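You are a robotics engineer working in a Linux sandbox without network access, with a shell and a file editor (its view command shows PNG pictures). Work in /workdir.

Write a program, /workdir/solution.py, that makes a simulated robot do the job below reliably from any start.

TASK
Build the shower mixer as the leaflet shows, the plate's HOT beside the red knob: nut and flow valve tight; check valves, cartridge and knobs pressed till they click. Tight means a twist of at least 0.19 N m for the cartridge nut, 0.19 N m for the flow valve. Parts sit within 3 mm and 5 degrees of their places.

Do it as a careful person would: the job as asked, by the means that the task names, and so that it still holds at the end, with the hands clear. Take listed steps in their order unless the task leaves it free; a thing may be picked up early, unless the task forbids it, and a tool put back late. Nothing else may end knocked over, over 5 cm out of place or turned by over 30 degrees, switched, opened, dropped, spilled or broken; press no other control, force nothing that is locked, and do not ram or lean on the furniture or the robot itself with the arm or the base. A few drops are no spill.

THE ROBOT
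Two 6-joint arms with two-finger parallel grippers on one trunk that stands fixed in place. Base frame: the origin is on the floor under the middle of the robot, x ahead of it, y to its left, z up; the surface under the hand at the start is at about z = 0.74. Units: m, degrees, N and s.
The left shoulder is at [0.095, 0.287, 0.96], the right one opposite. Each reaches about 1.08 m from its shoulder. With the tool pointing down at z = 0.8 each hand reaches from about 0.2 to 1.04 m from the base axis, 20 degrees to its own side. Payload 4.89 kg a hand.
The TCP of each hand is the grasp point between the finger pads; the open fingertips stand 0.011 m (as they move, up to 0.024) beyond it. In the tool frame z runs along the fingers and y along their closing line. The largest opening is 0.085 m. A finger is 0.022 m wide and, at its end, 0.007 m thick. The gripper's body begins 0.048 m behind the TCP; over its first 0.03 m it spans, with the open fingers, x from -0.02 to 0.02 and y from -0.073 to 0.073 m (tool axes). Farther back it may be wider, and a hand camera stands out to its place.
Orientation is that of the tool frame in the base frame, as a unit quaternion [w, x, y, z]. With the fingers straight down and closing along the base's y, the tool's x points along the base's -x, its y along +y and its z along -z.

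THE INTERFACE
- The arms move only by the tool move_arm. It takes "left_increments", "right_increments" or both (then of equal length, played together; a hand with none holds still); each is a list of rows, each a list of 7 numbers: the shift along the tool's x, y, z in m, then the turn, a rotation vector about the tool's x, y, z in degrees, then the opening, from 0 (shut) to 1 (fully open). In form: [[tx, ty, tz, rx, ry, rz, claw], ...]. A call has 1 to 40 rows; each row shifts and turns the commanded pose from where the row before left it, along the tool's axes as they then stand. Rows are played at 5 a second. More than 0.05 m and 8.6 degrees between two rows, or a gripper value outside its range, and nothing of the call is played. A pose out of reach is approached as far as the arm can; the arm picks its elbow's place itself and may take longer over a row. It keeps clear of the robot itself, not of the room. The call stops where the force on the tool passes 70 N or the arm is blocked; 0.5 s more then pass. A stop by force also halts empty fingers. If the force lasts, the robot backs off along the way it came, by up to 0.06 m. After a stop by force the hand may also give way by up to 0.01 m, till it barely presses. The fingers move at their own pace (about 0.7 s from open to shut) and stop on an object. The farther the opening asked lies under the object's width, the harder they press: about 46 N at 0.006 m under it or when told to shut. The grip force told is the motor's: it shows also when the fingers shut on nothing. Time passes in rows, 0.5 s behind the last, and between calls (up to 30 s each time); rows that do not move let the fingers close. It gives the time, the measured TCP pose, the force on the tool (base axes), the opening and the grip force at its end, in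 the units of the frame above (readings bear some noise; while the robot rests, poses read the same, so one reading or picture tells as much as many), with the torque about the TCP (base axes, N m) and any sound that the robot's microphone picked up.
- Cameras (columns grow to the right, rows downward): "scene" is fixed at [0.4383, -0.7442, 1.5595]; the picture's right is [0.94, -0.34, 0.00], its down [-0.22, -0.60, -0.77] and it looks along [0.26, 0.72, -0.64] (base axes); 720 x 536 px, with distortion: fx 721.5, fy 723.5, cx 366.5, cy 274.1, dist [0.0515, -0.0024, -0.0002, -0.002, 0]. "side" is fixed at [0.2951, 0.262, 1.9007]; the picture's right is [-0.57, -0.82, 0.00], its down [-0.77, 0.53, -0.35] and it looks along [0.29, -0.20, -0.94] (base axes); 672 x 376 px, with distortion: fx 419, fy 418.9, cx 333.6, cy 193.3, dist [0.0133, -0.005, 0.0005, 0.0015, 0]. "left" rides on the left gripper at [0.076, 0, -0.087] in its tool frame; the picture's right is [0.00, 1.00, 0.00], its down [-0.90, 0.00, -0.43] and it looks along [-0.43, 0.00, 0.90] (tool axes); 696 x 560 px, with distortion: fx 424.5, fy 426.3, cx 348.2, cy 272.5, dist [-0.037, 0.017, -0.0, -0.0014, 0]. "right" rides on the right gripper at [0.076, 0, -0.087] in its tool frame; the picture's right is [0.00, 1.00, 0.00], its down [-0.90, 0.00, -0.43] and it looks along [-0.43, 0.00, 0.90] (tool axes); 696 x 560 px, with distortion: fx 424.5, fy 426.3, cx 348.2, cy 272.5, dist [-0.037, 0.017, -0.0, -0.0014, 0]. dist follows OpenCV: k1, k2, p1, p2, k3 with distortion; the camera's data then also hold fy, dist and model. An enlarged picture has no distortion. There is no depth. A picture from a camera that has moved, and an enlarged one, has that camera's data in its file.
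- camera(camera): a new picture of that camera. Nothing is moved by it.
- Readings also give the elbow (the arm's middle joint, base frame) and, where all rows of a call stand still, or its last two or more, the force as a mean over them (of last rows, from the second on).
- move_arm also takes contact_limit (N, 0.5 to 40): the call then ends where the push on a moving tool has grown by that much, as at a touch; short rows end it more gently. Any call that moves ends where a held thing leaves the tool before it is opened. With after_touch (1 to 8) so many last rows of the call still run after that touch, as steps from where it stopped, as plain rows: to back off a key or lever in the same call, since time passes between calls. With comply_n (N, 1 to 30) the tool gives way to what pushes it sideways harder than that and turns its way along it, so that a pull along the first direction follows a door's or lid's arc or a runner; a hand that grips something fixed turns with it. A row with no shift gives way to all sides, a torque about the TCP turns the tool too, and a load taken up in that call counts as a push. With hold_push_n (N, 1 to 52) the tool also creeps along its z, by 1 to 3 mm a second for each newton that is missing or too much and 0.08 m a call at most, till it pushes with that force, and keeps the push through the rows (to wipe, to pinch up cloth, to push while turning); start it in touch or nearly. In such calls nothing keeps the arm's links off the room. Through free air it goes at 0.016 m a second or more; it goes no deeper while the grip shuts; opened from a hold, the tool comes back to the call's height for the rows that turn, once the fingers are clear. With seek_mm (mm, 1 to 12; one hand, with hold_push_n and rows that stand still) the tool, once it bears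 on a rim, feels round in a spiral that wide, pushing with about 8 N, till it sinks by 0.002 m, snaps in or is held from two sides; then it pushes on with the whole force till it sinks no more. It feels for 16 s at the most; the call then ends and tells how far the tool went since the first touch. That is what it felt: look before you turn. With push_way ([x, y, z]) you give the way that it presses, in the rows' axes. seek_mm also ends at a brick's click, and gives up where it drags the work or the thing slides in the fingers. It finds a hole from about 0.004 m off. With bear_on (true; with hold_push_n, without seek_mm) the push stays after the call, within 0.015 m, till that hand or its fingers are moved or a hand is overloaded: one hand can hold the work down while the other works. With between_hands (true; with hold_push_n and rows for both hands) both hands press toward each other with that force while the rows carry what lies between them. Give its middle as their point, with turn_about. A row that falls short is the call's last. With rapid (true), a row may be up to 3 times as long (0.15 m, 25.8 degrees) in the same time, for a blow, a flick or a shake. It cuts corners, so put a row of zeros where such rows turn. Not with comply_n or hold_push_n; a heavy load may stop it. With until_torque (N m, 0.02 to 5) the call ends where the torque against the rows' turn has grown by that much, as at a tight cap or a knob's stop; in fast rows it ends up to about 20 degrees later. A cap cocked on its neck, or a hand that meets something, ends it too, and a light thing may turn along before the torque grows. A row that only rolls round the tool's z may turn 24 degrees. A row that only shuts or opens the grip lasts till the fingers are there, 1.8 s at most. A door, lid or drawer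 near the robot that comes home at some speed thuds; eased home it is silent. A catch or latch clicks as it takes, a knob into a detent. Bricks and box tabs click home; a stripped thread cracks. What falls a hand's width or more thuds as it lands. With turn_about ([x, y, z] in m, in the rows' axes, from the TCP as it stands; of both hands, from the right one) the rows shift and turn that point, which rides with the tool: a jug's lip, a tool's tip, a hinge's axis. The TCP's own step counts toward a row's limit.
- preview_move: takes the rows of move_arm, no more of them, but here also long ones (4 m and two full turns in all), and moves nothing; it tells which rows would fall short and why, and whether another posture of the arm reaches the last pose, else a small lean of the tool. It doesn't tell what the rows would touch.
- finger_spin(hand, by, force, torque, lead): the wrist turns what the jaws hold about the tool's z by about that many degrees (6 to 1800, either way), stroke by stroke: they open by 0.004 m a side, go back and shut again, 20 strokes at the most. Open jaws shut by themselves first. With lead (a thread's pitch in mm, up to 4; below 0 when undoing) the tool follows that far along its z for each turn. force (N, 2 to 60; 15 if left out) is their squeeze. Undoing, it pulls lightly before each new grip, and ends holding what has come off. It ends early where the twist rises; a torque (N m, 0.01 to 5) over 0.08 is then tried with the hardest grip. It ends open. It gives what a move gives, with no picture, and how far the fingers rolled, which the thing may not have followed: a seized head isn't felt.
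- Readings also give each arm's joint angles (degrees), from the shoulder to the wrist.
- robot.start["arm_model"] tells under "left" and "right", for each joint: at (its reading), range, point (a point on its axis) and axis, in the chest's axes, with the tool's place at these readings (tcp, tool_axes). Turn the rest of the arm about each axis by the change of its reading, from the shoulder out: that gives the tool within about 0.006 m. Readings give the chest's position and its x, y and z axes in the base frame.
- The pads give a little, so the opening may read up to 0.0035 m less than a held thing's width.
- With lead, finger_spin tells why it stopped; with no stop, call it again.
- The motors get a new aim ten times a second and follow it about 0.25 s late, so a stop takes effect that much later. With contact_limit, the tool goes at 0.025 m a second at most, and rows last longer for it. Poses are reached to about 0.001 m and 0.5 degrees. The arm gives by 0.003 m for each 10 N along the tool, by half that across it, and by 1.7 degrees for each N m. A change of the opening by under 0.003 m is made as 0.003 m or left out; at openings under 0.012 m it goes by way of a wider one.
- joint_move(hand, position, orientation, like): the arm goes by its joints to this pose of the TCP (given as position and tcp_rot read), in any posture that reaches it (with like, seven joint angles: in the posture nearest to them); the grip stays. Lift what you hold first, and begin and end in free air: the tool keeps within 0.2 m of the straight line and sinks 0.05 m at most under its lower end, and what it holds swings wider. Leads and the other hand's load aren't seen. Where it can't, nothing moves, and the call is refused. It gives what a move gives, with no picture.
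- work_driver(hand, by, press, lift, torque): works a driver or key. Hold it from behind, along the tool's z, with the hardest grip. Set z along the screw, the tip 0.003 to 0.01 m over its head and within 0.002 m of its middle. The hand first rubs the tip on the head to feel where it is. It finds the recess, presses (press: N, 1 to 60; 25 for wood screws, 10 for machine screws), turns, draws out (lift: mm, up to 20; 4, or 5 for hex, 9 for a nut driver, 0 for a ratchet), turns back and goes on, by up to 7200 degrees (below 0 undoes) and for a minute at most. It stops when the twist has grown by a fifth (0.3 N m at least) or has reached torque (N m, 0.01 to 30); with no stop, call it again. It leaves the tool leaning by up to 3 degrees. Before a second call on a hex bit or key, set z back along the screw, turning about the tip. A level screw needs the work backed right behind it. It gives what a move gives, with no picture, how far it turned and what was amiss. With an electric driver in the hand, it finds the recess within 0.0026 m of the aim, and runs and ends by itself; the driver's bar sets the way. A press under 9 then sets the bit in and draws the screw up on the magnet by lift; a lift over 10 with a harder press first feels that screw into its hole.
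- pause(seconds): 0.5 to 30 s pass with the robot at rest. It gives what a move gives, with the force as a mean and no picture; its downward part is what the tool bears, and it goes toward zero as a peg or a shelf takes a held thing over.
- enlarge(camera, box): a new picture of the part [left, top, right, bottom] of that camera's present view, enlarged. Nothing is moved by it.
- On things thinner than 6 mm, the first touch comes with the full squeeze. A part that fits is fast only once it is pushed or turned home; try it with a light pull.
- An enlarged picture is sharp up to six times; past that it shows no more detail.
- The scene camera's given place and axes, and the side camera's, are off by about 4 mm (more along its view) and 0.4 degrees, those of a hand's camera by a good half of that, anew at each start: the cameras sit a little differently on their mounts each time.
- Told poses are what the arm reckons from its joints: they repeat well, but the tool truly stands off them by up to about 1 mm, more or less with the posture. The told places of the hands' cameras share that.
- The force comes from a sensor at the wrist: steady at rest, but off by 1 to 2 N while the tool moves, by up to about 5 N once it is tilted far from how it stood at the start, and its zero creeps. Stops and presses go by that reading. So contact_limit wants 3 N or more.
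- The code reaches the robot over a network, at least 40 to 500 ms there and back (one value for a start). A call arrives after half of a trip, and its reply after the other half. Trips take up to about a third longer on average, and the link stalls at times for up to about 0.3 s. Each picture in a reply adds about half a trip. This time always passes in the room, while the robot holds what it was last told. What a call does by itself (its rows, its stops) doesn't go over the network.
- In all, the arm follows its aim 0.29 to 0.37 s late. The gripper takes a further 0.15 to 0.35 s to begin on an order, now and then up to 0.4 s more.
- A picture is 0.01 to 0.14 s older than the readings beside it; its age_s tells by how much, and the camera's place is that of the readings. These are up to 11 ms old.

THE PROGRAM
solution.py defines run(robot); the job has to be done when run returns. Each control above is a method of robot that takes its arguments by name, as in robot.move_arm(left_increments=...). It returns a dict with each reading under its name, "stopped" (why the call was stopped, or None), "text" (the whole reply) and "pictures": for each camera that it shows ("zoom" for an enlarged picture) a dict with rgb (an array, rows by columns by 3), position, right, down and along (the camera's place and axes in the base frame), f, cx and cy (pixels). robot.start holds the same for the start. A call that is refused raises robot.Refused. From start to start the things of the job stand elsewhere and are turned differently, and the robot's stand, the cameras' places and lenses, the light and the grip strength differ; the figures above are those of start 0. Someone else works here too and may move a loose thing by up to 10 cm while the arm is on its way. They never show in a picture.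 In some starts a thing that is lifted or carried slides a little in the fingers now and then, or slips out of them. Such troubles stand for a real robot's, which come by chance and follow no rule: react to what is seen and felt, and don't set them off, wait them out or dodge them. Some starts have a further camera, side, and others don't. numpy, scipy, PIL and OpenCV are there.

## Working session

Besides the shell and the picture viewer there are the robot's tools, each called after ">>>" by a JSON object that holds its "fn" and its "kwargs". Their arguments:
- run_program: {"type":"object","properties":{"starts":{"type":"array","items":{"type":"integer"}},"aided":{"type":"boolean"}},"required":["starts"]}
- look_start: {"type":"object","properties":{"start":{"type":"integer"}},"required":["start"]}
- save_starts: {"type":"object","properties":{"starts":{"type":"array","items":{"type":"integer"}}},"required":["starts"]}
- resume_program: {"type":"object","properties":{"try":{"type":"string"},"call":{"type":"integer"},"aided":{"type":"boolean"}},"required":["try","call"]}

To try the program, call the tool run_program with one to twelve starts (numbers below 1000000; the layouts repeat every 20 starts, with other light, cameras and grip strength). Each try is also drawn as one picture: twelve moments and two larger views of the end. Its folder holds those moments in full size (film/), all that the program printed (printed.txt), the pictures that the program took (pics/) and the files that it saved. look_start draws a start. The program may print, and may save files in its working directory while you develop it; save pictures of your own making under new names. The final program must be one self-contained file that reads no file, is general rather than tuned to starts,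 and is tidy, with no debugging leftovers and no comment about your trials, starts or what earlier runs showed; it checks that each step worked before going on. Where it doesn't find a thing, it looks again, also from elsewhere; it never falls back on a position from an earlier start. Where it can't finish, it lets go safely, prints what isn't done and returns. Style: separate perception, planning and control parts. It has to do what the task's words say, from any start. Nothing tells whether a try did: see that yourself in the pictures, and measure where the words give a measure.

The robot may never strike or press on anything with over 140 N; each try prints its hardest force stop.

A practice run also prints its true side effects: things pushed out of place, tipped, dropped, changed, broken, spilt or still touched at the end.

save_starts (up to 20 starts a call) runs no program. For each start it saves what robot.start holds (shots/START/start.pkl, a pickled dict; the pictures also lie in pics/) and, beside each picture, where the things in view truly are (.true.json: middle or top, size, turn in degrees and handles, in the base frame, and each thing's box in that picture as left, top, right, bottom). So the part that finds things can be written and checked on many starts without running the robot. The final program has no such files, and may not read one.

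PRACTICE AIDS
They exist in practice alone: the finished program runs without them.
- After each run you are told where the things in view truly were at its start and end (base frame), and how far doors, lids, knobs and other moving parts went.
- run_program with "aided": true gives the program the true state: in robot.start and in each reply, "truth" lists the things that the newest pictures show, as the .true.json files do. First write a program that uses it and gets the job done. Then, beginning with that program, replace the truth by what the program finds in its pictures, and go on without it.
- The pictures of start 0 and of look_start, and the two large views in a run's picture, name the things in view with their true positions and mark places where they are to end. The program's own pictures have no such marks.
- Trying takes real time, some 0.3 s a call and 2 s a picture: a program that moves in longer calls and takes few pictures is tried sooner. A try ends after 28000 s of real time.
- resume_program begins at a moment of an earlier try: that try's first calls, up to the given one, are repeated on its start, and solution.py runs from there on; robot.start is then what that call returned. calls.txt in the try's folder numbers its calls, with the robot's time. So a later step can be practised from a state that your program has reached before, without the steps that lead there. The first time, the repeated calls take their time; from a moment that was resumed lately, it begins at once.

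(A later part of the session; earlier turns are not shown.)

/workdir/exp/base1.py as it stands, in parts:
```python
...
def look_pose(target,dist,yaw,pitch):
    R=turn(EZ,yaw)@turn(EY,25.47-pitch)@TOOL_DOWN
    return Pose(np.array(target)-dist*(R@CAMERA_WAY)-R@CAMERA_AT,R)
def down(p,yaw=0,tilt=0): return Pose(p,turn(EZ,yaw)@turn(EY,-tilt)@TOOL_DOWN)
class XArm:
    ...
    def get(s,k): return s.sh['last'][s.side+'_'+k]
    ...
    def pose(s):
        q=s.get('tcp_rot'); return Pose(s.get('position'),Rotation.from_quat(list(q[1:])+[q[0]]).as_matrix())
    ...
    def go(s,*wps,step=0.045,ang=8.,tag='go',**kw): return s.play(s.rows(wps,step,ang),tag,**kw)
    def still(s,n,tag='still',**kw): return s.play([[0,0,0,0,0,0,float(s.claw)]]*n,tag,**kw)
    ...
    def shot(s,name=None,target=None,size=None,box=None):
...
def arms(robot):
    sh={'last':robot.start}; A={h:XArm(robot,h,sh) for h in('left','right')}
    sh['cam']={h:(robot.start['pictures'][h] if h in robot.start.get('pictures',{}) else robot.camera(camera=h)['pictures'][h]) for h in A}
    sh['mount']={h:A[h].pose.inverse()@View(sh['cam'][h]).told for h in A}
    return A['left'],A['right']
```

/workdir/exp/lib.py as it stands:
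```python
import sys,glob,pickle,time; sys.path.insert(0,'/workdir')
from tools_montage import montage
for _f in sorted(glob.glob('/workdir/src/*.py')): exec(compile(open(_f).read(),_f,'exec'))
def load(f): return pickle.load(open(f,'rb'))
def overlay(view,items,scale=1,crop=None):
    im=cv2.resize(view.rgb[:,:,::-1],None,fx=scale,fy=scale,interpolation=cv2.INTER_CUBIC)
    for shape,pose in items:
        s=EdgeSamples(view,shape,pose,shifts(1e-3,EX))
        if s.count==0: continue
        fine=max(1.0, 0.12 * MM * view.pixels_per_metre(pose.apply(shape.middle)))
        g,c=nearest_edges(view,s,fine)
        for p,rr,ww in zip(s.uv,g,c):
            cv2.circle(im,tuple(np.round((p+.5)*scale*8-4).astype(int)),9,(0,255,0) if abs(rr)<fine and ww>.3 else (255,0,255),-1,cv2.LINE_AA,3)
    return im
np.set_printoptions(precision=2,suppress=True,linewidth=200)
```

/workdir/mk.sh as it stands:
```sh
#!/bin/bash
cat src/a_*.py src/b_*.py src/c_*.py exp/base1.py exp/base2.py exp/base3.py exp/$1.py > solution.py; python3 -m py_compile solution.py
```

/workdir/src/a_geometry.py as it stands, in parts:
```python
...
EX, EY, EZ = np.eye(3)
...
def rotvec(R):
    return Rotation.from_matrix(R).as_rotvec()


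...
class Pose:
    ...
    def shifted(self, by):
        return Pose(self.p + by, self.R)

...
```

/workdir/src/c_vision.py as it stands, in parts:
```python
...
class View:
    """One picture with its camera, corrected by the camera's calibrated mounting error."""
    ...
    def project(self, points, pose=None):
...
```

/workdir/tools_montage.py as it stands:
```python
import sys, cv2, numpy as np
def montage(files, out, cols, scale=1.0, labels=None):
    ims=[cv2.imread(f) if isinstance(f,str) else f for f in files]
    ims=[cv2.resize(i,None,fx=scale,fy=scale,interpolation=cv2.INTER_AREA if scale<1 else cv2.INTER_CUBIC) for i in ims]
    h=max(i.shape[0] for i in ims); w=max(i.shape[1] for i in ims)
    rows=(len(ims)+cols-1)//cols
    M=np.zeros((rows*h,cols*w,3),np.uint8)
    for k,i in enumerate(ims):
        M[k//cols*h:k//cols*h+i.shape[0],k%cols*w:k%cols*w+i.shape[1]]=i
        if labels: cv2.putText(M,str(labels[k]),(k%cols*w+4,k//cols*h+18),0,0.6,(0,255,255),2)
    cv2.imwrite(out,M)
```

```bash
cd /workdir && cat > exp/s2.py <<'EOF'
import builtins
_f=open('log.txt','w')
def print(*a): builtins.print(*a,file=_f,flush=True)
def run(robot):
    L,R=arms(robot); k=0
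    for A,ys in ((L,[.42]),(R,[.02,-.38])):
        for y in ys:
            for x,d,pitch in ((.84,.48,25),(.53,.44,0))[::1 if y!=-.38 else -1]:
                A.go(look_pose([x,y,.74],d,0,pitch)); A.still(1); A.shot(f'sv{k}'); k+=1
        A.go(down([.40,.62 if A is L else -.62,1.08]))
    r=robot.preview_move(right_increments=[[-.2,.5,0,0,0,0,1],[-.6,0,0,0,0,0,1],[.6,0,0,0,0,170,1],[0,0,0,0,0,100,1]]); print({k:v for k,v in r.items() if k!='pictures'})
    r=robot.preview_move(right_increments=[[-.2,.5,0,0,0,0,1],[0,0,.1,0,0,0,1]]); print({k:v for k,v in r.items() if k!='pictures'})
    r=robot.preview_move(right_increments=[[-.2,.5,0,0,0,0,1],[.5,.1,.1,0,0,0,1]]); print({k:v for k,v in r.items() if k!='pictures'})
    # tracking test with commanded pose kept
    class C(XArm):
        cmd=None
        def rows(s,wps,step=0.045,ang=8.):
            a=s.cmd;rows=[]
            for b in wps:
                rv=rotvec(a.R.T@b.R); n=max(1,int(np.ceil(max(np.linalg.norm(b.p-a.p)/step,np.degrees(np.linalg.norm(rv))/ang))))
                R=a.R;d=(b.p-a.p)/n
                for i in range(n):
                    rows.append([float(v) for v in [*(R.T@d),*np.degrees(rv/n),s.claw]]); R=R@Rotation.from_rotvec(rv/n).as_matrix()
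                a=b
            s.cmd=a
            return rows
        def log(s,tag,r,t0,full=False):
            s.sh['last']=r; print('TRK',tag,(s.pose.p-s.cmd.p)*1e3,np.degrees(rotvec(s.pose.R@s.cmd.R.T))); return r
    A=C(robot,'right',R.sh); A.cmd=A.pose; rng=np.random.default_rng(1)
    for k in range(4):
        T=down([.65+.1*rng.uniform(-1,1),.1*rng.uniform(-1,1),.93],rng.uniform(-40,40))
        A.go(T.shifted(.03*EZ),tag='fast'); A.still(1)
        A.go(T.shifted(.02*EZ),step=.002,tag='slow10'); A.go(T.shifted(.015*EZ),step=.001,contact_limit=4,tag='slow5'); A.go(T,step=.0015,contact_limit=4,tag='slow15')
        A.go(T.shifted(.0005*EX),tag='x+.5'); A.go(T.shifted(.0005*EX+.0005*EY),tag='y+.5')
        A.go(down([.55,-.3,1.0]),tag='away')
EOF
./mk.sh s2
```

```text
(no output)
```

>>> {"fn": "run_program", "kwargs": {"starts": [12,13,14,15,16,17,18,19]}}

```text
start 12: the program ran to its end; ended at 91 s after 55 calls; force stops 0; side effects: none; picture: runs/013_start12/film.png
truly, at the start (base frame, m): trim sleeve middle [0.669, 0.081, 0.769], turned -128.0 degrees; trim sleeve middle [0.693, 0.182, 0.769], turned 2.0 degrees; cover plate middle [0.866, -0.235, 0.747], turned -111.0 degrees; red check valve middle [0.556, 0.22, 0.747], turned -117.0 degrees; blue check valve middle [0.594, -0.079, 0.747], turned 83.0 degrees; thermostat cartridge middle [0.576, 0.083, 0.753], turned 174.0 degrees; cartridge nut middle [0.784, 0.33, 0.751], turned -81.0 degrees; flow valve middle [0.798, -0.069, 0.759], turned -23.0 degrees; temperature knob middle [0.895, 0.239, 0.757], turned -165.0 degrees; flow knob middle [0.719, -0.17, 0.757], turned -84.0 degrees
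truly, at the end (base frame, m): trim sleeve middle [0.669, 0.081, 0.769], turned -128.0 degrees; trim sleeve middle [0.693, 0.182, 0.769], turned 2.0 degrees; cover plate middle [0.866, -0.235, 0.747], turned -111.0 degrees; red check valve middle [0.556, 0.22, 0.747], turned -117.0 degrees; blue check valve middle [0.594, -0.079, 0.747], turned 83.0 degrees; thermostat cartridge middle [0.576, 0.083, 0.753], turned 174.0 degrees; cartridge nut middle [0.784, 0.33, 0.751], turned -81.0 degrees; flow valve middle [0.798, -0.069, 0.759], turned -23.0 degrees; temperature knob middle [0.895, 0.239, 0.757], turned -165.0 degrees; flow knob middle [0.719, -0.17, 0.757], turned -84.0 degrees

start 13: the program ran to its end; ended at 84 s after 55 calls; force stops 0; side effects: none; picture: runs/013_start13/film.png
truly, at the start (base frame, m): trim sleeve middle [0.777, 0.284, 0.769], turned -62.0 degrees; trim sleeve middle [0.534, 0.135, 0.769], turned -130.0 degrees; cover plate middle [0.672, -0.435, 0.747], turned -43.0 degrees; red check valve middle [0.703, 0.113, 0.747], turned -56.0 degrees; blue check valve middle [0.593, -0.047, 0.747], turned 176.0 degrees; thermostat cartridge middle [0.694, -0.101, 0.753], turned 104.0 degrees; cartridge nut middle [0.819, 0.176, 0.751], turned 89.0 degrees; flow valve middle [0.761, -0.272, 0.759], turned 44.0 degrees; temperature knob middle [0.901, 0.267, 0.757], turned 34.0 degrees; flow knob middle [0.653, -0.241, 0.757], turned -138.0 degrees
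truly, at the end (base frame, m): trim sleeve middle [0.777, 0.284, 0.769], turned -62.0 degrees; trim sleeve middle [0.534, 0.135, 0.769], turned -130.0 degrees; cover plate middle [0.672, -0.435, 0.747], turned -43.0 degrees; red check valve middle [0.703, 0.113, 0.747], turned -56.0 degrees; blue check valve middle [0.593, -0.047, 0.747], turned 176.0 degrees; thermostat cartridge middle [0.694, -0.101, 0.753], turned 104.0 degrees; cartridge nut middle [0.819, 0.176, 0.751], turned 89.0 degrees; flow valve middle [0.761, -0.272, 0.759], turned 44.0 degrees; temperature knob middle [0.901, 0.267, 0.757], turned 34.0 degrees; flow knob middle [0.653, -0.241, 0.757], turned -138.0 degrees

start 14: the program ran to its end; ended at 89 s after 55 calls; force stops 0; side effects: none; picture: runs/013_start14/film.png
truly, at the start (base frame, m): trim sleeve middle [0.64, 0.188, 0.769], turned -105.0 degrees; trim sleeve middle [0.684, 0.275, 0.769], turned -118.0 degrees; cover plate middle [0.798, -0.373, 0.747], turned -159.0 degrees; red check valve middle [0.673, 0.1, 0.747], turned 178.0 degrees; blue check valve middle [0.707, -0.069, 0.747], turned -117.0 degrees; thermostat cartridge middle [0.831, -0.071, 0.753], turned -26.0 degrees; cartridge nut middle [0.645, 0.356, 0.751], turned -104.0 degrees; flow valve middle [0.644, -0.069, 0.773], turned -115.0 degrees; temperature knob middle [0.872, 0.214, 0.757], turned 108.0 degrees; flow knob middle [0.705, -0.21, 0.757], turned -76.0 degrees
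truly, at the end (base frame, m): trim sleeve middle [0.64, 0.188, 0.769], turned -105.0 degrees; trim sleeve middle [0.684, 0.275, 0.769], turned -118.0 degrees; cover plate middle [0.798, -0.373, 0.747], turned -159.0 degrees; red check valve middle [0.673, 0.1, 0.747], turned 178.0 degrees; blue check valve middle [0.707, -0.069, 0.747], turned -117.0 degrees; thermostat cartridge middle [0.831, -0.071, 0.753], turned -26.0 degrees; cartridge nut middle [0.645, 0.356, 0.751], turned -104.0 degrees; flow valve middle [0.644, -0.069, 0.773], turned -115.0 degrees; temperature knob middle [0.872, 0.214, 0.757], turned 108.0 degrees; flow knob middle [0.705, -0.21, 0.757], turned -76.0 degrees

start 15: the program ran to its end; ended at 90 s after 55 calls; force stops 0; side effects: none; picture: runs/013_start15/film.png
truly, at the start (base frame, m): trim sleeve middle [0.665, 0.195, 0.769], turned -105.0 degrees; trim sleeve middle [0.633, 0.298, 0.769], turned 40.0 degrees; cover plate middle [0.749, -0.278, 0.747], turned -66.0 degrees; red check valve middle [0.517, 0.037, 0.747], turned 141.0 degrees; blue check valve middle [0.471, -0.125, 0.747], turned -35.0 degrees; thermostat cartridge middle [0.444, -0.021, 0.753], turned 4.0 degrees; cartridge nut middle [0.567, 0.206, 0.751], turned -43.0 degrees; flow valve middle [0.541, -0.203, 0.759], turned 122.0 degrees; temperature knob middle [0.759, 0.259, 0.757], turned -119.0 degrees; flow knob middle [0.529, -0.291, 0.757], turned -23.0 degrees
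truly, at the end (base frame, m): trim sleeve middle [0.665, 0.195, 0.769], turned -105.0 degrees; trim sleeve middle [0.633, 0.298, 0.769], turned 40.0 degrees; cover plate middle [0.749, -0.278, 0.747], turned -66.0 degrees; red check valve middle [0.517, 0.037, 0.747], turned 141.0 degrees; blue check valve middle [0.471, -0.125, 0.747], turned -35.0 degrees; thermostat cartridge middle [0.444, -0.021, 0.753], turned 4.0 degrees; cartridge nut middle [0.567, 0.206, 0.751], turned -43.0 degrees; flow valve middle [0.541, -0.203, 0.759], turned 122.0 degrees; temperature knob middle [0.759, 0.259, 0.757], turned -119.0 degrees; flow knob middle [0.529, -0.291, 0.757], turned -23.0 degrees

start 16: the program ran to its end; ended at 90 s after 55 calls; force stops 0; side effects: none; picture: runs/013_start16/film.png
truly, at the start (base frame, m): trim sleeve middle [0.593, 0.166, 0.769], turned 106.0 degrees; trim sleeve middle [0.784, 0.389, 0.769], turned 86.0 degrees; cover plate middle [0.955, -0.028, 0.747], turned -72.0 degrees; red check valve middle [0.628, 0.335, 0.747], turned -175.0 degrees; blue check valve middle [0.683, 0.079, 0.747], turned -67.0 degrees; thermostat cartridge middle [0.68, 0.391, 0.753], turned -104.0 degrees; cartridge nut middle [0.73, 0.561, 0.751], turned 5.0 degrees; flow valve middle [0.841, -0.005, 0.773], turned -80.0 degrees; temperature knob middle [0.801, 0.493, 0.757], turned 39.0 degrees; flow knob middle [0.77, 0.013, 0.757], turned -44.0 degrees
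truly, at the end (base frame, m): trim sleeve middle [0.593, 0.166, 0.769], turned 106.0 degrees; trim sleeve middle [0.784, 0.389, 0.769], turned 86.0 degrees; cover plate middle [0.955, -0.028, 0.747], turned -72.0 degrees; red check valve middle [0.628, 0.335, 0.747], turned -175.0 degrees; blue check valve middle [0.683, 0.079, 0.747], turned -67.0 degrees; thermostat cartridge middle [0.68, 0.391, 0.753], turned -104.0 degrees; cartridge nut middle [0.73, 0.561, 0.751], turned 5.0 degrees; flow valve middle [0.841, -0.005, 0.773], turned -80.0 degrees; temperature knob middle [0.801, 0.493, 0.757], turned 39.0 degrees; flow knob middle [0.77, 0.013, 0.757], turned -44.0 degrees

start 17: the program ran to its end; ended at 86 s after 55 calls; force stops 0; side effects: none; picture: runs/013_start17/film.png
truly, at the start (base frame, m): trim sleeve middle [0.605, -0.154, 0.769], turned 78.0 degrees; trim sleeve middle [0.771, 0.196, 0.769], turned 177.0 degrees; cover plate middle [0.867, -0.534, 0.747], turned 85.0 degrees; red check valve middle [0.697, -0.09, 0.747], turned -39.0 degrees; blue check valve middle [0.632, -0.22, 0.747], turned -56.0 degrees; thermostat cartridge middle [0.721, -0.01, 0.753], turned -144.0 degrees; cartridge nut middle [0.72, 0.091, 0.751], turned -117.0 degrees; flow valve middle [0.75, -0.364, 0.759], turned -96.0 degrees; temperature knob middle [0.925, -0.071, 0.757], turned -95.0 degrees; flow knob middle [0.602, -0.34, 0.757], turned 51.0 degrees
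truly, at the end (base frame, m): trim sleeve middle [0.605, -0.154, 0.769], turned 78.0 degrees; trim sleeve middle [0.771, 0.196, 0.769], turned 177.0 degrees; cover plate middle [0.867, -0.534, 0.747], turned 85.0 degrees; red check valve middle [0.697, -0.09, 0.747], turned -39.0 degrees; blue check valve middle [0.632, -0.22, 0.747], turned -56.0 degrees; thermostat cartridge middle [0.721, -0.01, 0.753], turned -144.0 degrees; cartridge nut middle [0.72, 0.091, 0.751], turned -117.0 degrees; flow valve middle [0.75, -0.364, 0.759], turned -96.0 degrees; temperature knob middle [0.925, -0.071, 0.757], turned -95.0 degrees; flow knob middle [0.602, -0.34, 0.757], turned 51.0 degrees

start 18: the program ran to its end; ended at 86 s after 55 calls; force stops 0; side effects: none; picture: runs/013_start18/film.png
truly, at the start (base frame, m): trim sleeve middle [0.679, 0.256, 0.769], turned 95.0 degrees; trim sleeve middle [0.524, 0.091, 0.769], turned 107.0 degrees; cover plate middle [0.891, -0.314, 0.747], turned -23.0 degrees; red check valve middle [0.464, -0.098, 0.747], turned 155.0 degrees; blue check valve middle [0.528, -0.034, 0.747], turned 97.0 degrees; thermostat cartridge middle [0.616, 0.165, 0.753], turned -133.0 degrees; cartridge nut middle [0.511, 0.194, 0.751], turned -154.0 degrees; flow valve middle [0.688, -0.286, 0.759], turned 33.0 degrees; temperature knob middle [0.704, 0.136, 0.757], turned -3.0 degrees; flow knob middle [0.459, -0.212, 0.757], turned 16.0 degrees; leaflet middle [0.855, 0.046, 0.873], turned -96.0 degrees
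truly, at the end (base frame, m): trim sleeve middle [0.679, 0.256, 0.769], turned 95.0 degrees; trim sleeve middle [0.524, 0.091, 0.769], turned 107.0 degrees; cover plate middle [0.891, -0.314, 0.747], turned -23.0 degrees; red check valve middle [0.464, -0.098, 0.747], turned 155.0 degrees; blue check valve middle [0.528, -0.034, 0.747], turned 97.0 degrees; thermostat cartridge middle [0.616, 0.165, 0.753], turned -133.0 degrees; cartridge nut middle [0.511, 0.194, 0.751], turned -154.0 degrees; flow valve middle [0.688, -0.286, 0.759], turned 33.0 degrees; temperature knob middle [0.704, 0.136, 0.757], turned -3.0 degrees; flow knob middle [0.459, -0.212, 0.757], turned 16.0 degrees

start 19: the program ran to its end; ended at 93 s after 55 calls; force stops 0; side effects: none; picture: runs/013_start19/film.png
truly, at the start (base frame, m): trim sleeve middle [0.523, 0.052, 0.769], turned -86.0 degrees; trim sleeve middle [0.702, 0.4, 0.769], turned 76.0 degrees; cover plate middle [0.909, -0.186, 0.747], turned -83.0 degrees; red check valve middle [0.74, 0.28, 0.747], turned -52.0 degrees; blue check valve middle [0.672, -0.055, 0.747], turned 176.0 degrees; thermostat cartridge middle [0.605, 0.057, 0.753], turned -65.0 degrees; cartridge nut middle [0.441, 0.237, 0.751], turned -14.0 degrees; flow valve middle [0.762, -0.058, 0.773], turned -70.0 degrees; temperature knob middle [0.674, 0.314, 0.757], turned -73.0 degrees; flow knob middle [0.684, -0.162, 0.757], turned -87.0 degrees
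truly, at the end (base frame, m): trim sleeve middle [0.523, 0.052, 0.769], turned -86.0 degrees; trim sleeve middle [0.702, 0.4, 0.769], turned 76.0 degrees; cover plate middle [0.909, -0.186, 0.747], turned -83.0 degrees; red check valve middle [0.74, 0.28, 0.747], turned -52.0 degrees; blue check valve middle [0.672, -0.055, 0.747], turned 176.0 degrees; thermostat cartridge middle [0.605, 0.057, 0.753], turned -65.0 degrees; cartridge nut middle [0.441, 0.237, 0.751], turned -14.0 degrees; flow valve middle [0.762, -0.058, 0.773], turned -70.0 degrees; temperature knob middle [0.674, 0.314, 0.757], turned -73.0 degrees; flow knob middle [0.684, -0.162, 0.757], turned -87.0 degrees
```

```bash
cd /workdir; grep -v '^go\|^still' runs/013_start12/log.txt | cut -c1-900; grep TRK runs/013_start13/log.txt | head -16
```

```text
{'stopped': None, 'text': 'right hand would fall short: row 2, 3, 4 (row 2: joint 3 at its end (1 is at the shoulder); short by 0.351 m and 0.0 degrees; another posture of the arm reaches the last pose)', 'right hand would fall short': 'row 2, 3, 4 (row 2: joint 3 at its end (1 is at the shoulder); short by 0.351 m and 0.0 degrees; another posture of the arm reaches the last pose)'}
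{'stopped': None, 'text': 'every row is in reach', 'every row is in reach': ''}
{'stopped': None, 'text': 'every row is in reach', 'every row is in reach': ''}
TRK fast [ 3.04 -1.59  0.9 ] [ 0.22  0.42 -0.13]
TRK still [ 2.24 -0.09  0.9 ] [ 0.2   0.31 -0.13]
TRK slow10 [ 2.14 -0.39  0.4 ] [ 0.2   0.31 -0.13]
TRK slow5 [ 2.34 -0.29  0.9 ] [ 0.22  0.42 -0.13]
TRK slow15 [ 1.94 -0.19  0.6 ] [ 0.22  0.42 -0.13]
TRK x+.5 [ 2.54 -0.39  0.4 ] [ 0.22  0.42 -0.13]
TRK y+.5 [ 2.44 -0.89  0.4 ] [ 0.22  0.42 -0.13]
TRK away [ 0.6 -0.8  0.3] [0.34 0.34 0.  ]
TRK fast [ 1.17 -0.37 -0.5 ] [ 0.14  0.45 -0.05]
TRK still [ 1.17 -0.87 -0.6 ] [ 0.36  0.32 -0.05]
TRK slow10 [ 2.37 -0.87 -0.6 ] [ 0.36  0.32 -0.05]
TRK slow5 [ 2.07 -0.87 -0.8 ] [ 0.37  0.44 -0.05]
TRK slow15 [ 1.77 -0.87 -0.8 ] [ 0.37  0.44 -0.05]
TRK x+.5 [ 1.27 -0.87 -0.7 ] [ 0.36  0.32 -0.05]
TRK y+.5 [ 1.37 -0.47 -0.6 ] [ 0.36  0.32 -0.05]
TRK away [ 1.2  0.2 -0.8] [ 0.34  0.23 -0.11]
TRK fast [ 1.66 -0.34 -1.3 ] [-0.01  0.23 -0.07]
TRK still [ 2.06 -0.24 -1.1 ] [-0.01  0.34 -0.18]
TRK slow10 [ 1.76 -0.44 -1.5 ] [-0.01  0.34 -0.18]
TRK slow5 [ 1.76 -0.24 -0.9 ] [-0.01  0.34 -0.18]
TRK slow15 [ 1.86 -0.44 -1.4 ] [-0.01  0.34 -0.18]
TRK x+.5 [ 1.36 -0.44 -1.4 ] [-0.01  0.34 -0.18]
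TRK y+.5 [ 1.36 -0.84 -1.4 ] [-0.01  0.34 -0.18]
TRK away [ 0.3 -0.2 -1.5] [ 0.34  0.34 -0.34]
TRK fast [ 1.69 -1.7  -0.7 ] [ 0.22  0.24 -0.07]
TRK still [ 1.79 -0.6  -0.5 ] [ 0.22  0.35 -0.07]
TRK slow10 [ 1.69 -0.5  -0.6 ] [ 0.22  0.35 -0.07]
TRK slow5 [ 1.69 -0.5  -0.9 ] [ 0.22  0.35 -0.07]
TRK slow15 [ 1.89 -0.4  -0.9 ] [ 0.22  0.35 -0.07]
TRK x+.5 [ 1.39 -0.4  -0.7 ] [ 0.22  0.24 -0.07]
TRK y+.5 [ 1.39 -0.9  -0.8 ] [ 0.22  0.24 -0.07]
TRK away [ 0.4 -0.8 -1.8] [ 0.34  0.11 -0.23]
TRK fast [-0.66 -0.69 -5.7 ] [-0.39  0.33  0.12]
TRK still [-0.36 -1.19 -5.5 ] [-0.28  0.31  0.12]
TRK slow10 [-0.06 -1.19 -6.  ] [-0.28  0.31  0.12]
TRK slow5 [-0.16 -1.29 -5.2 ] [-0.28  0.31  0.12]
TRK slow15 [-0.16 -0.99 -5.9 ] [-0.28  0.31  0.12]
TRK x+.5 [ 0.34 -1.69 -5.8 ] [-0.28  0.31  0.12]
TRK y+.5 [ 0.34 -2.19 -5.9 ] [-0.28  0.31  0.12]
TRK away [-0.2 -1.7 -2.8] [-0.34  0.34 -0.11]
TRK fast [-0.53 -0.37 -5.7 ] [-0.43  0.48  0.17]
TRK still [-0.33 -1.37 -5.7 ] [-0.32  0.36  0.17]
TRK slow10 [-0.13 -1.27 -5.8 ] [-0.32  0.36  0.17]
TRK slow5 [-0.43 -1.27 -5.9 ] [-0.32  0.36  0.17]
TRK slow15 [-0.23 -1.57 -6.3 ] [-0.32  0.36  0.17]
TRK x+.5 [-0.73 -1.57 -6.2 ] [-0.32  0.36  0.17]
TRK y+.5 [-0.33 -1.27 -6.2 ] [-0.32  0.36  0.17]
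TRK away [ 0.3 -0.8 -4.3] [-0.46  0.23  0.  ]
```

```bash
cd /workdir && python3 -c "
from tools_montage import montage
fs=['runs/012_start1/sv%d.png'%k for k in (0,2,5,1,3,4)]
montage(fs,'tmp/m.png',3,0.75)
import glob
fs=[glob.glob('runs/01[23]_start%d/sv2.png'%s)[0] for s in range(20)]
montage(fs,'tmp/m2.png',5,0.48,[str(s) for s in range(20)])"
```

```text
(no output)
```

View /workdir/tmp/m.png

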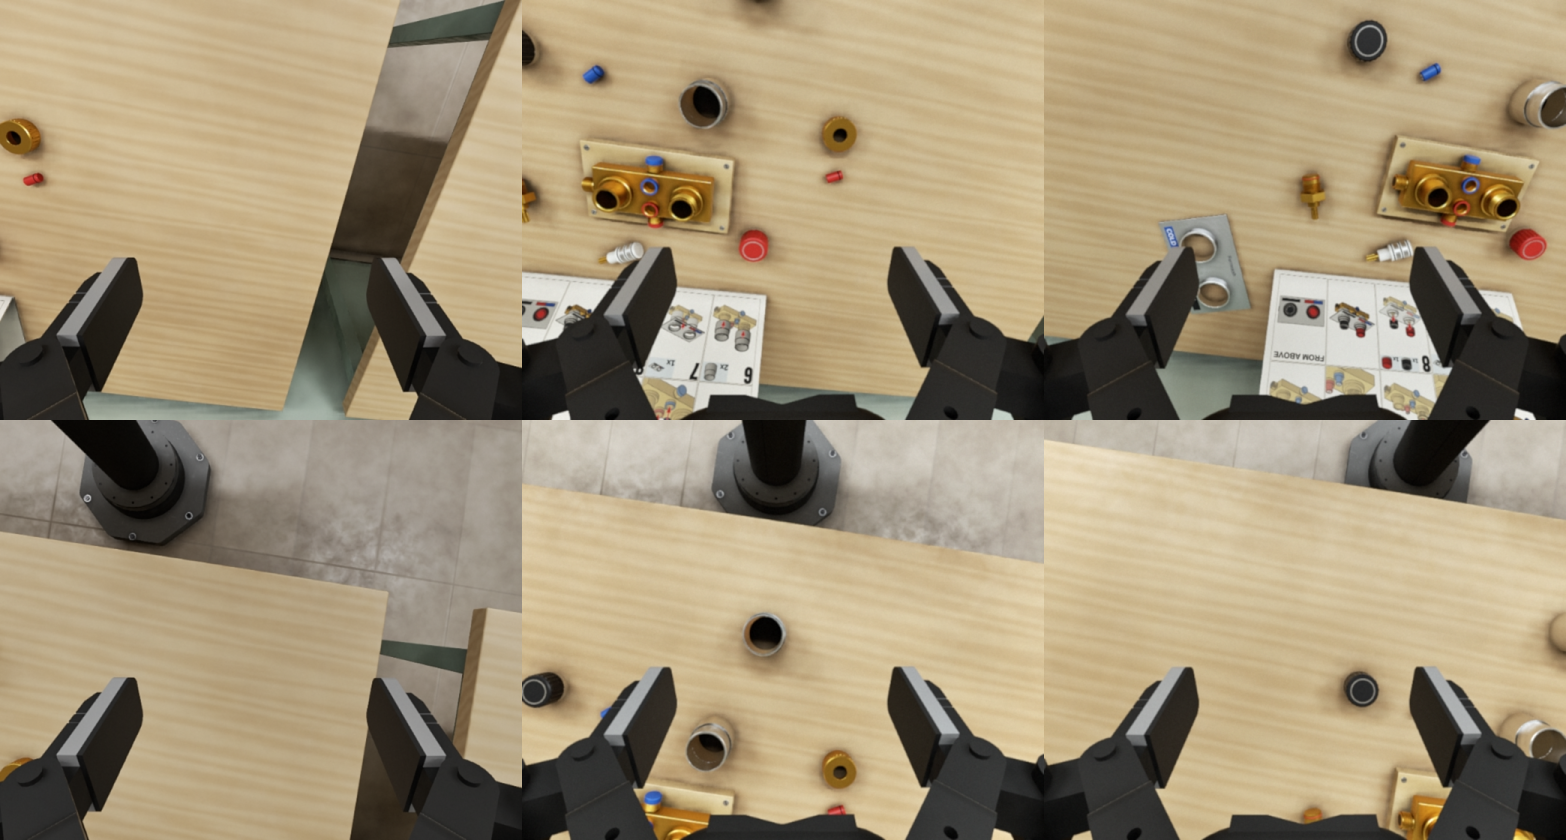

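View /workdir/tmp/m2.png

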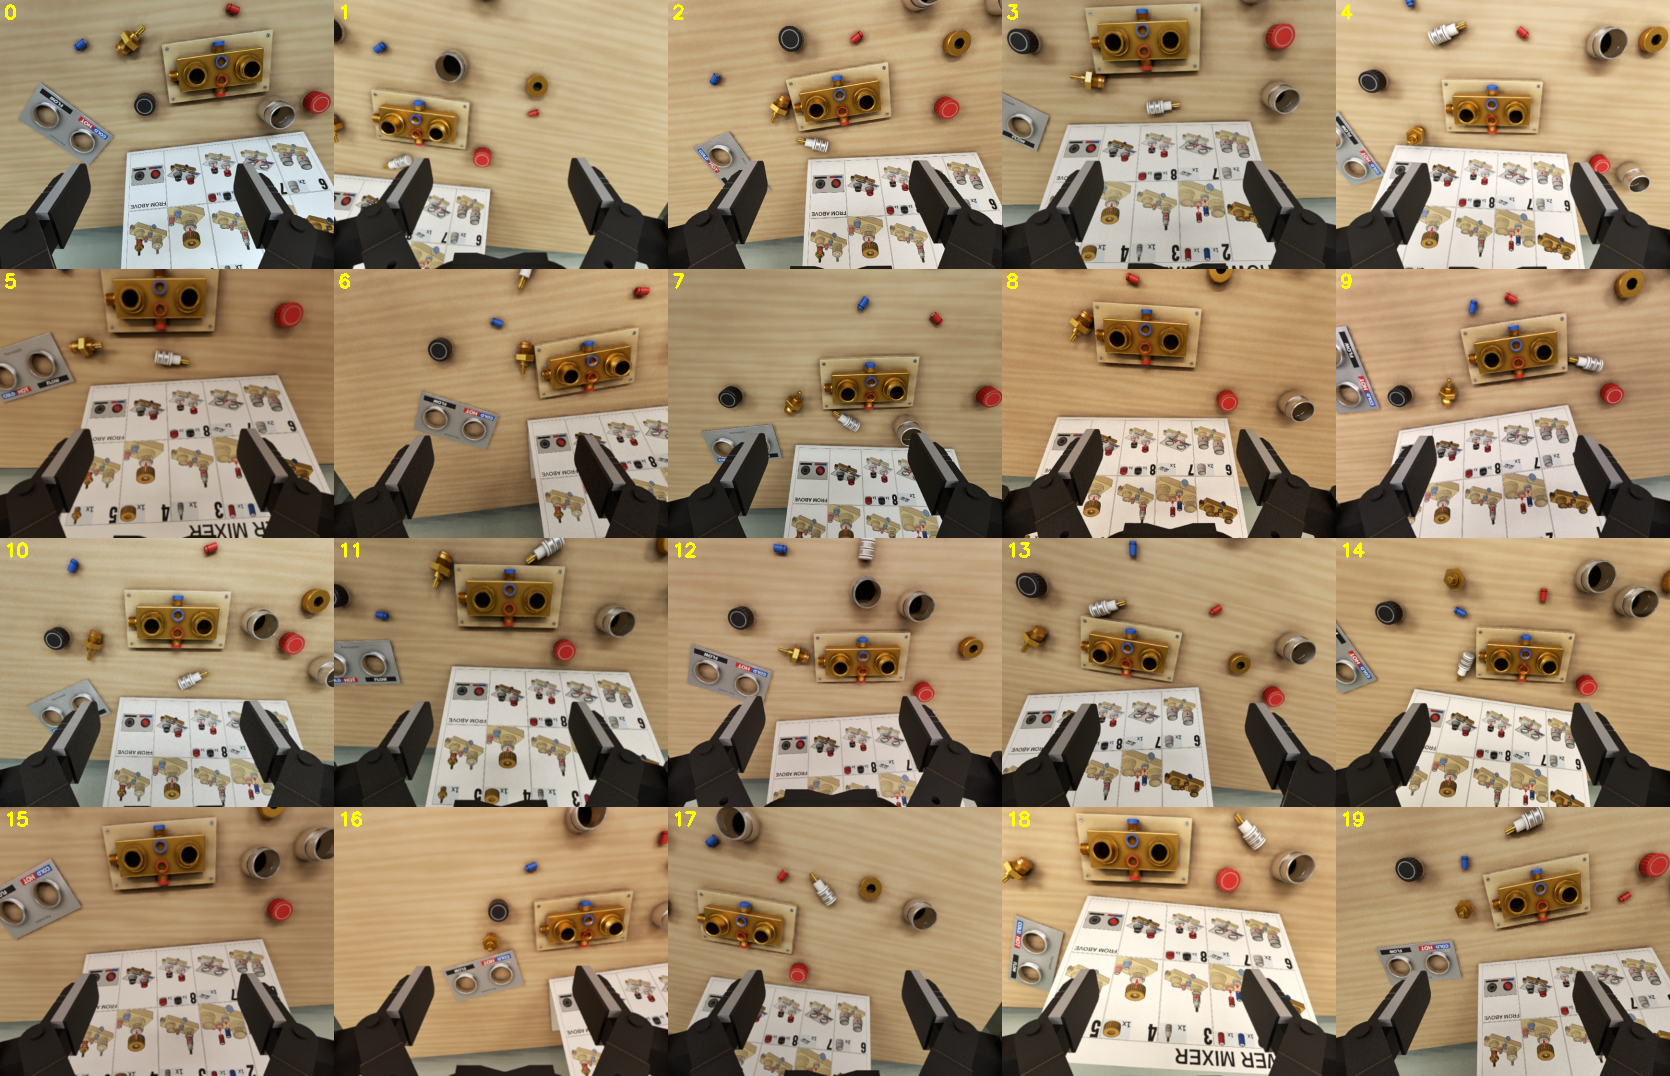

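```bash
cd /workdir && cat > exp/truth.py <<'EOF'
import json,glob,numpy as np
def truth(s):
    seen={}
    for f in glob.glob(f'/workdir/shots/{s%20}/**/*.true.json',recursive=True):
        d=json.load(open(f)); L=d if isinstance(d,list) else d.get('things',d)
        for t in L: seen[(t['name'],tuple(np.round(t['centre'],2)))]=t
    return list(seen.values())
def survey_dir(s): return glob.glob('/workdir/runs/01[23]_start%d'%s)[0]
EOF
cat > exp/c1.py <<'EOF'
from lib import *
from truth import *
import matplotlib
EOF
python3 -c "import matplotlib; print(matplotlib.__version__)"; cat > exp/c1.py <<'EOF'
from lib import *
from truth import *
names=['trim sleeve','thermostat cartridge','cartridge nut','flow valve','flow knob','blue check valve','red check valve']
rows={n:[] for n in names}
for s in range(20):
    T=truth(s); print(s,len(T),end='; ')
    vs=[View(load(survey_dir(s)+f'/sv{k}.pkl')) for k in range(6)]
    for n in names:
        t=[t for t in T if t['name']==n]
        im=np.zeros((80,80,3),np.uint8)
        if t:
            c=np.array(t[0]['centre']); best=None
            for v in vs:
                u=v.project(c)
                if 40<u[0]<656 and 40<u[1]<330:
                    d=np.linalg.norm(u-[348,200])
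                    if best is None or d<best[0]: best=(d,v,u.astype(int))
            if best: d,v,u=best; im=v.rgb[u[1]-40:u[1]+40,u[0]-40:u[0]+40,::-1]
        rows[n].append(im)
cv2.imwrite('/workdir/tmp/m.png',np.vstack([np.hstack(rows[n]) for n in names]))
EOF
cd exp && python3 c1.py
```

```text
0 10; 1 10; 2 10; 3 10; 4 10; 5 10; 6 10; 7 10; 8 10; 9 10; 10 10; 11 10; 12 10; 13 10; 14 10; 15 10; 16 10; 17 10; 18 11; 19 10; Traceback (most recent call last):
  File "<string>", line 1, in <module>
    import matplotlib; print(matplotlib.__version__)
    ^^^^^^^^^^^^^^^^^
ModuleNotFoundError: No module named 'matplotlib'
```

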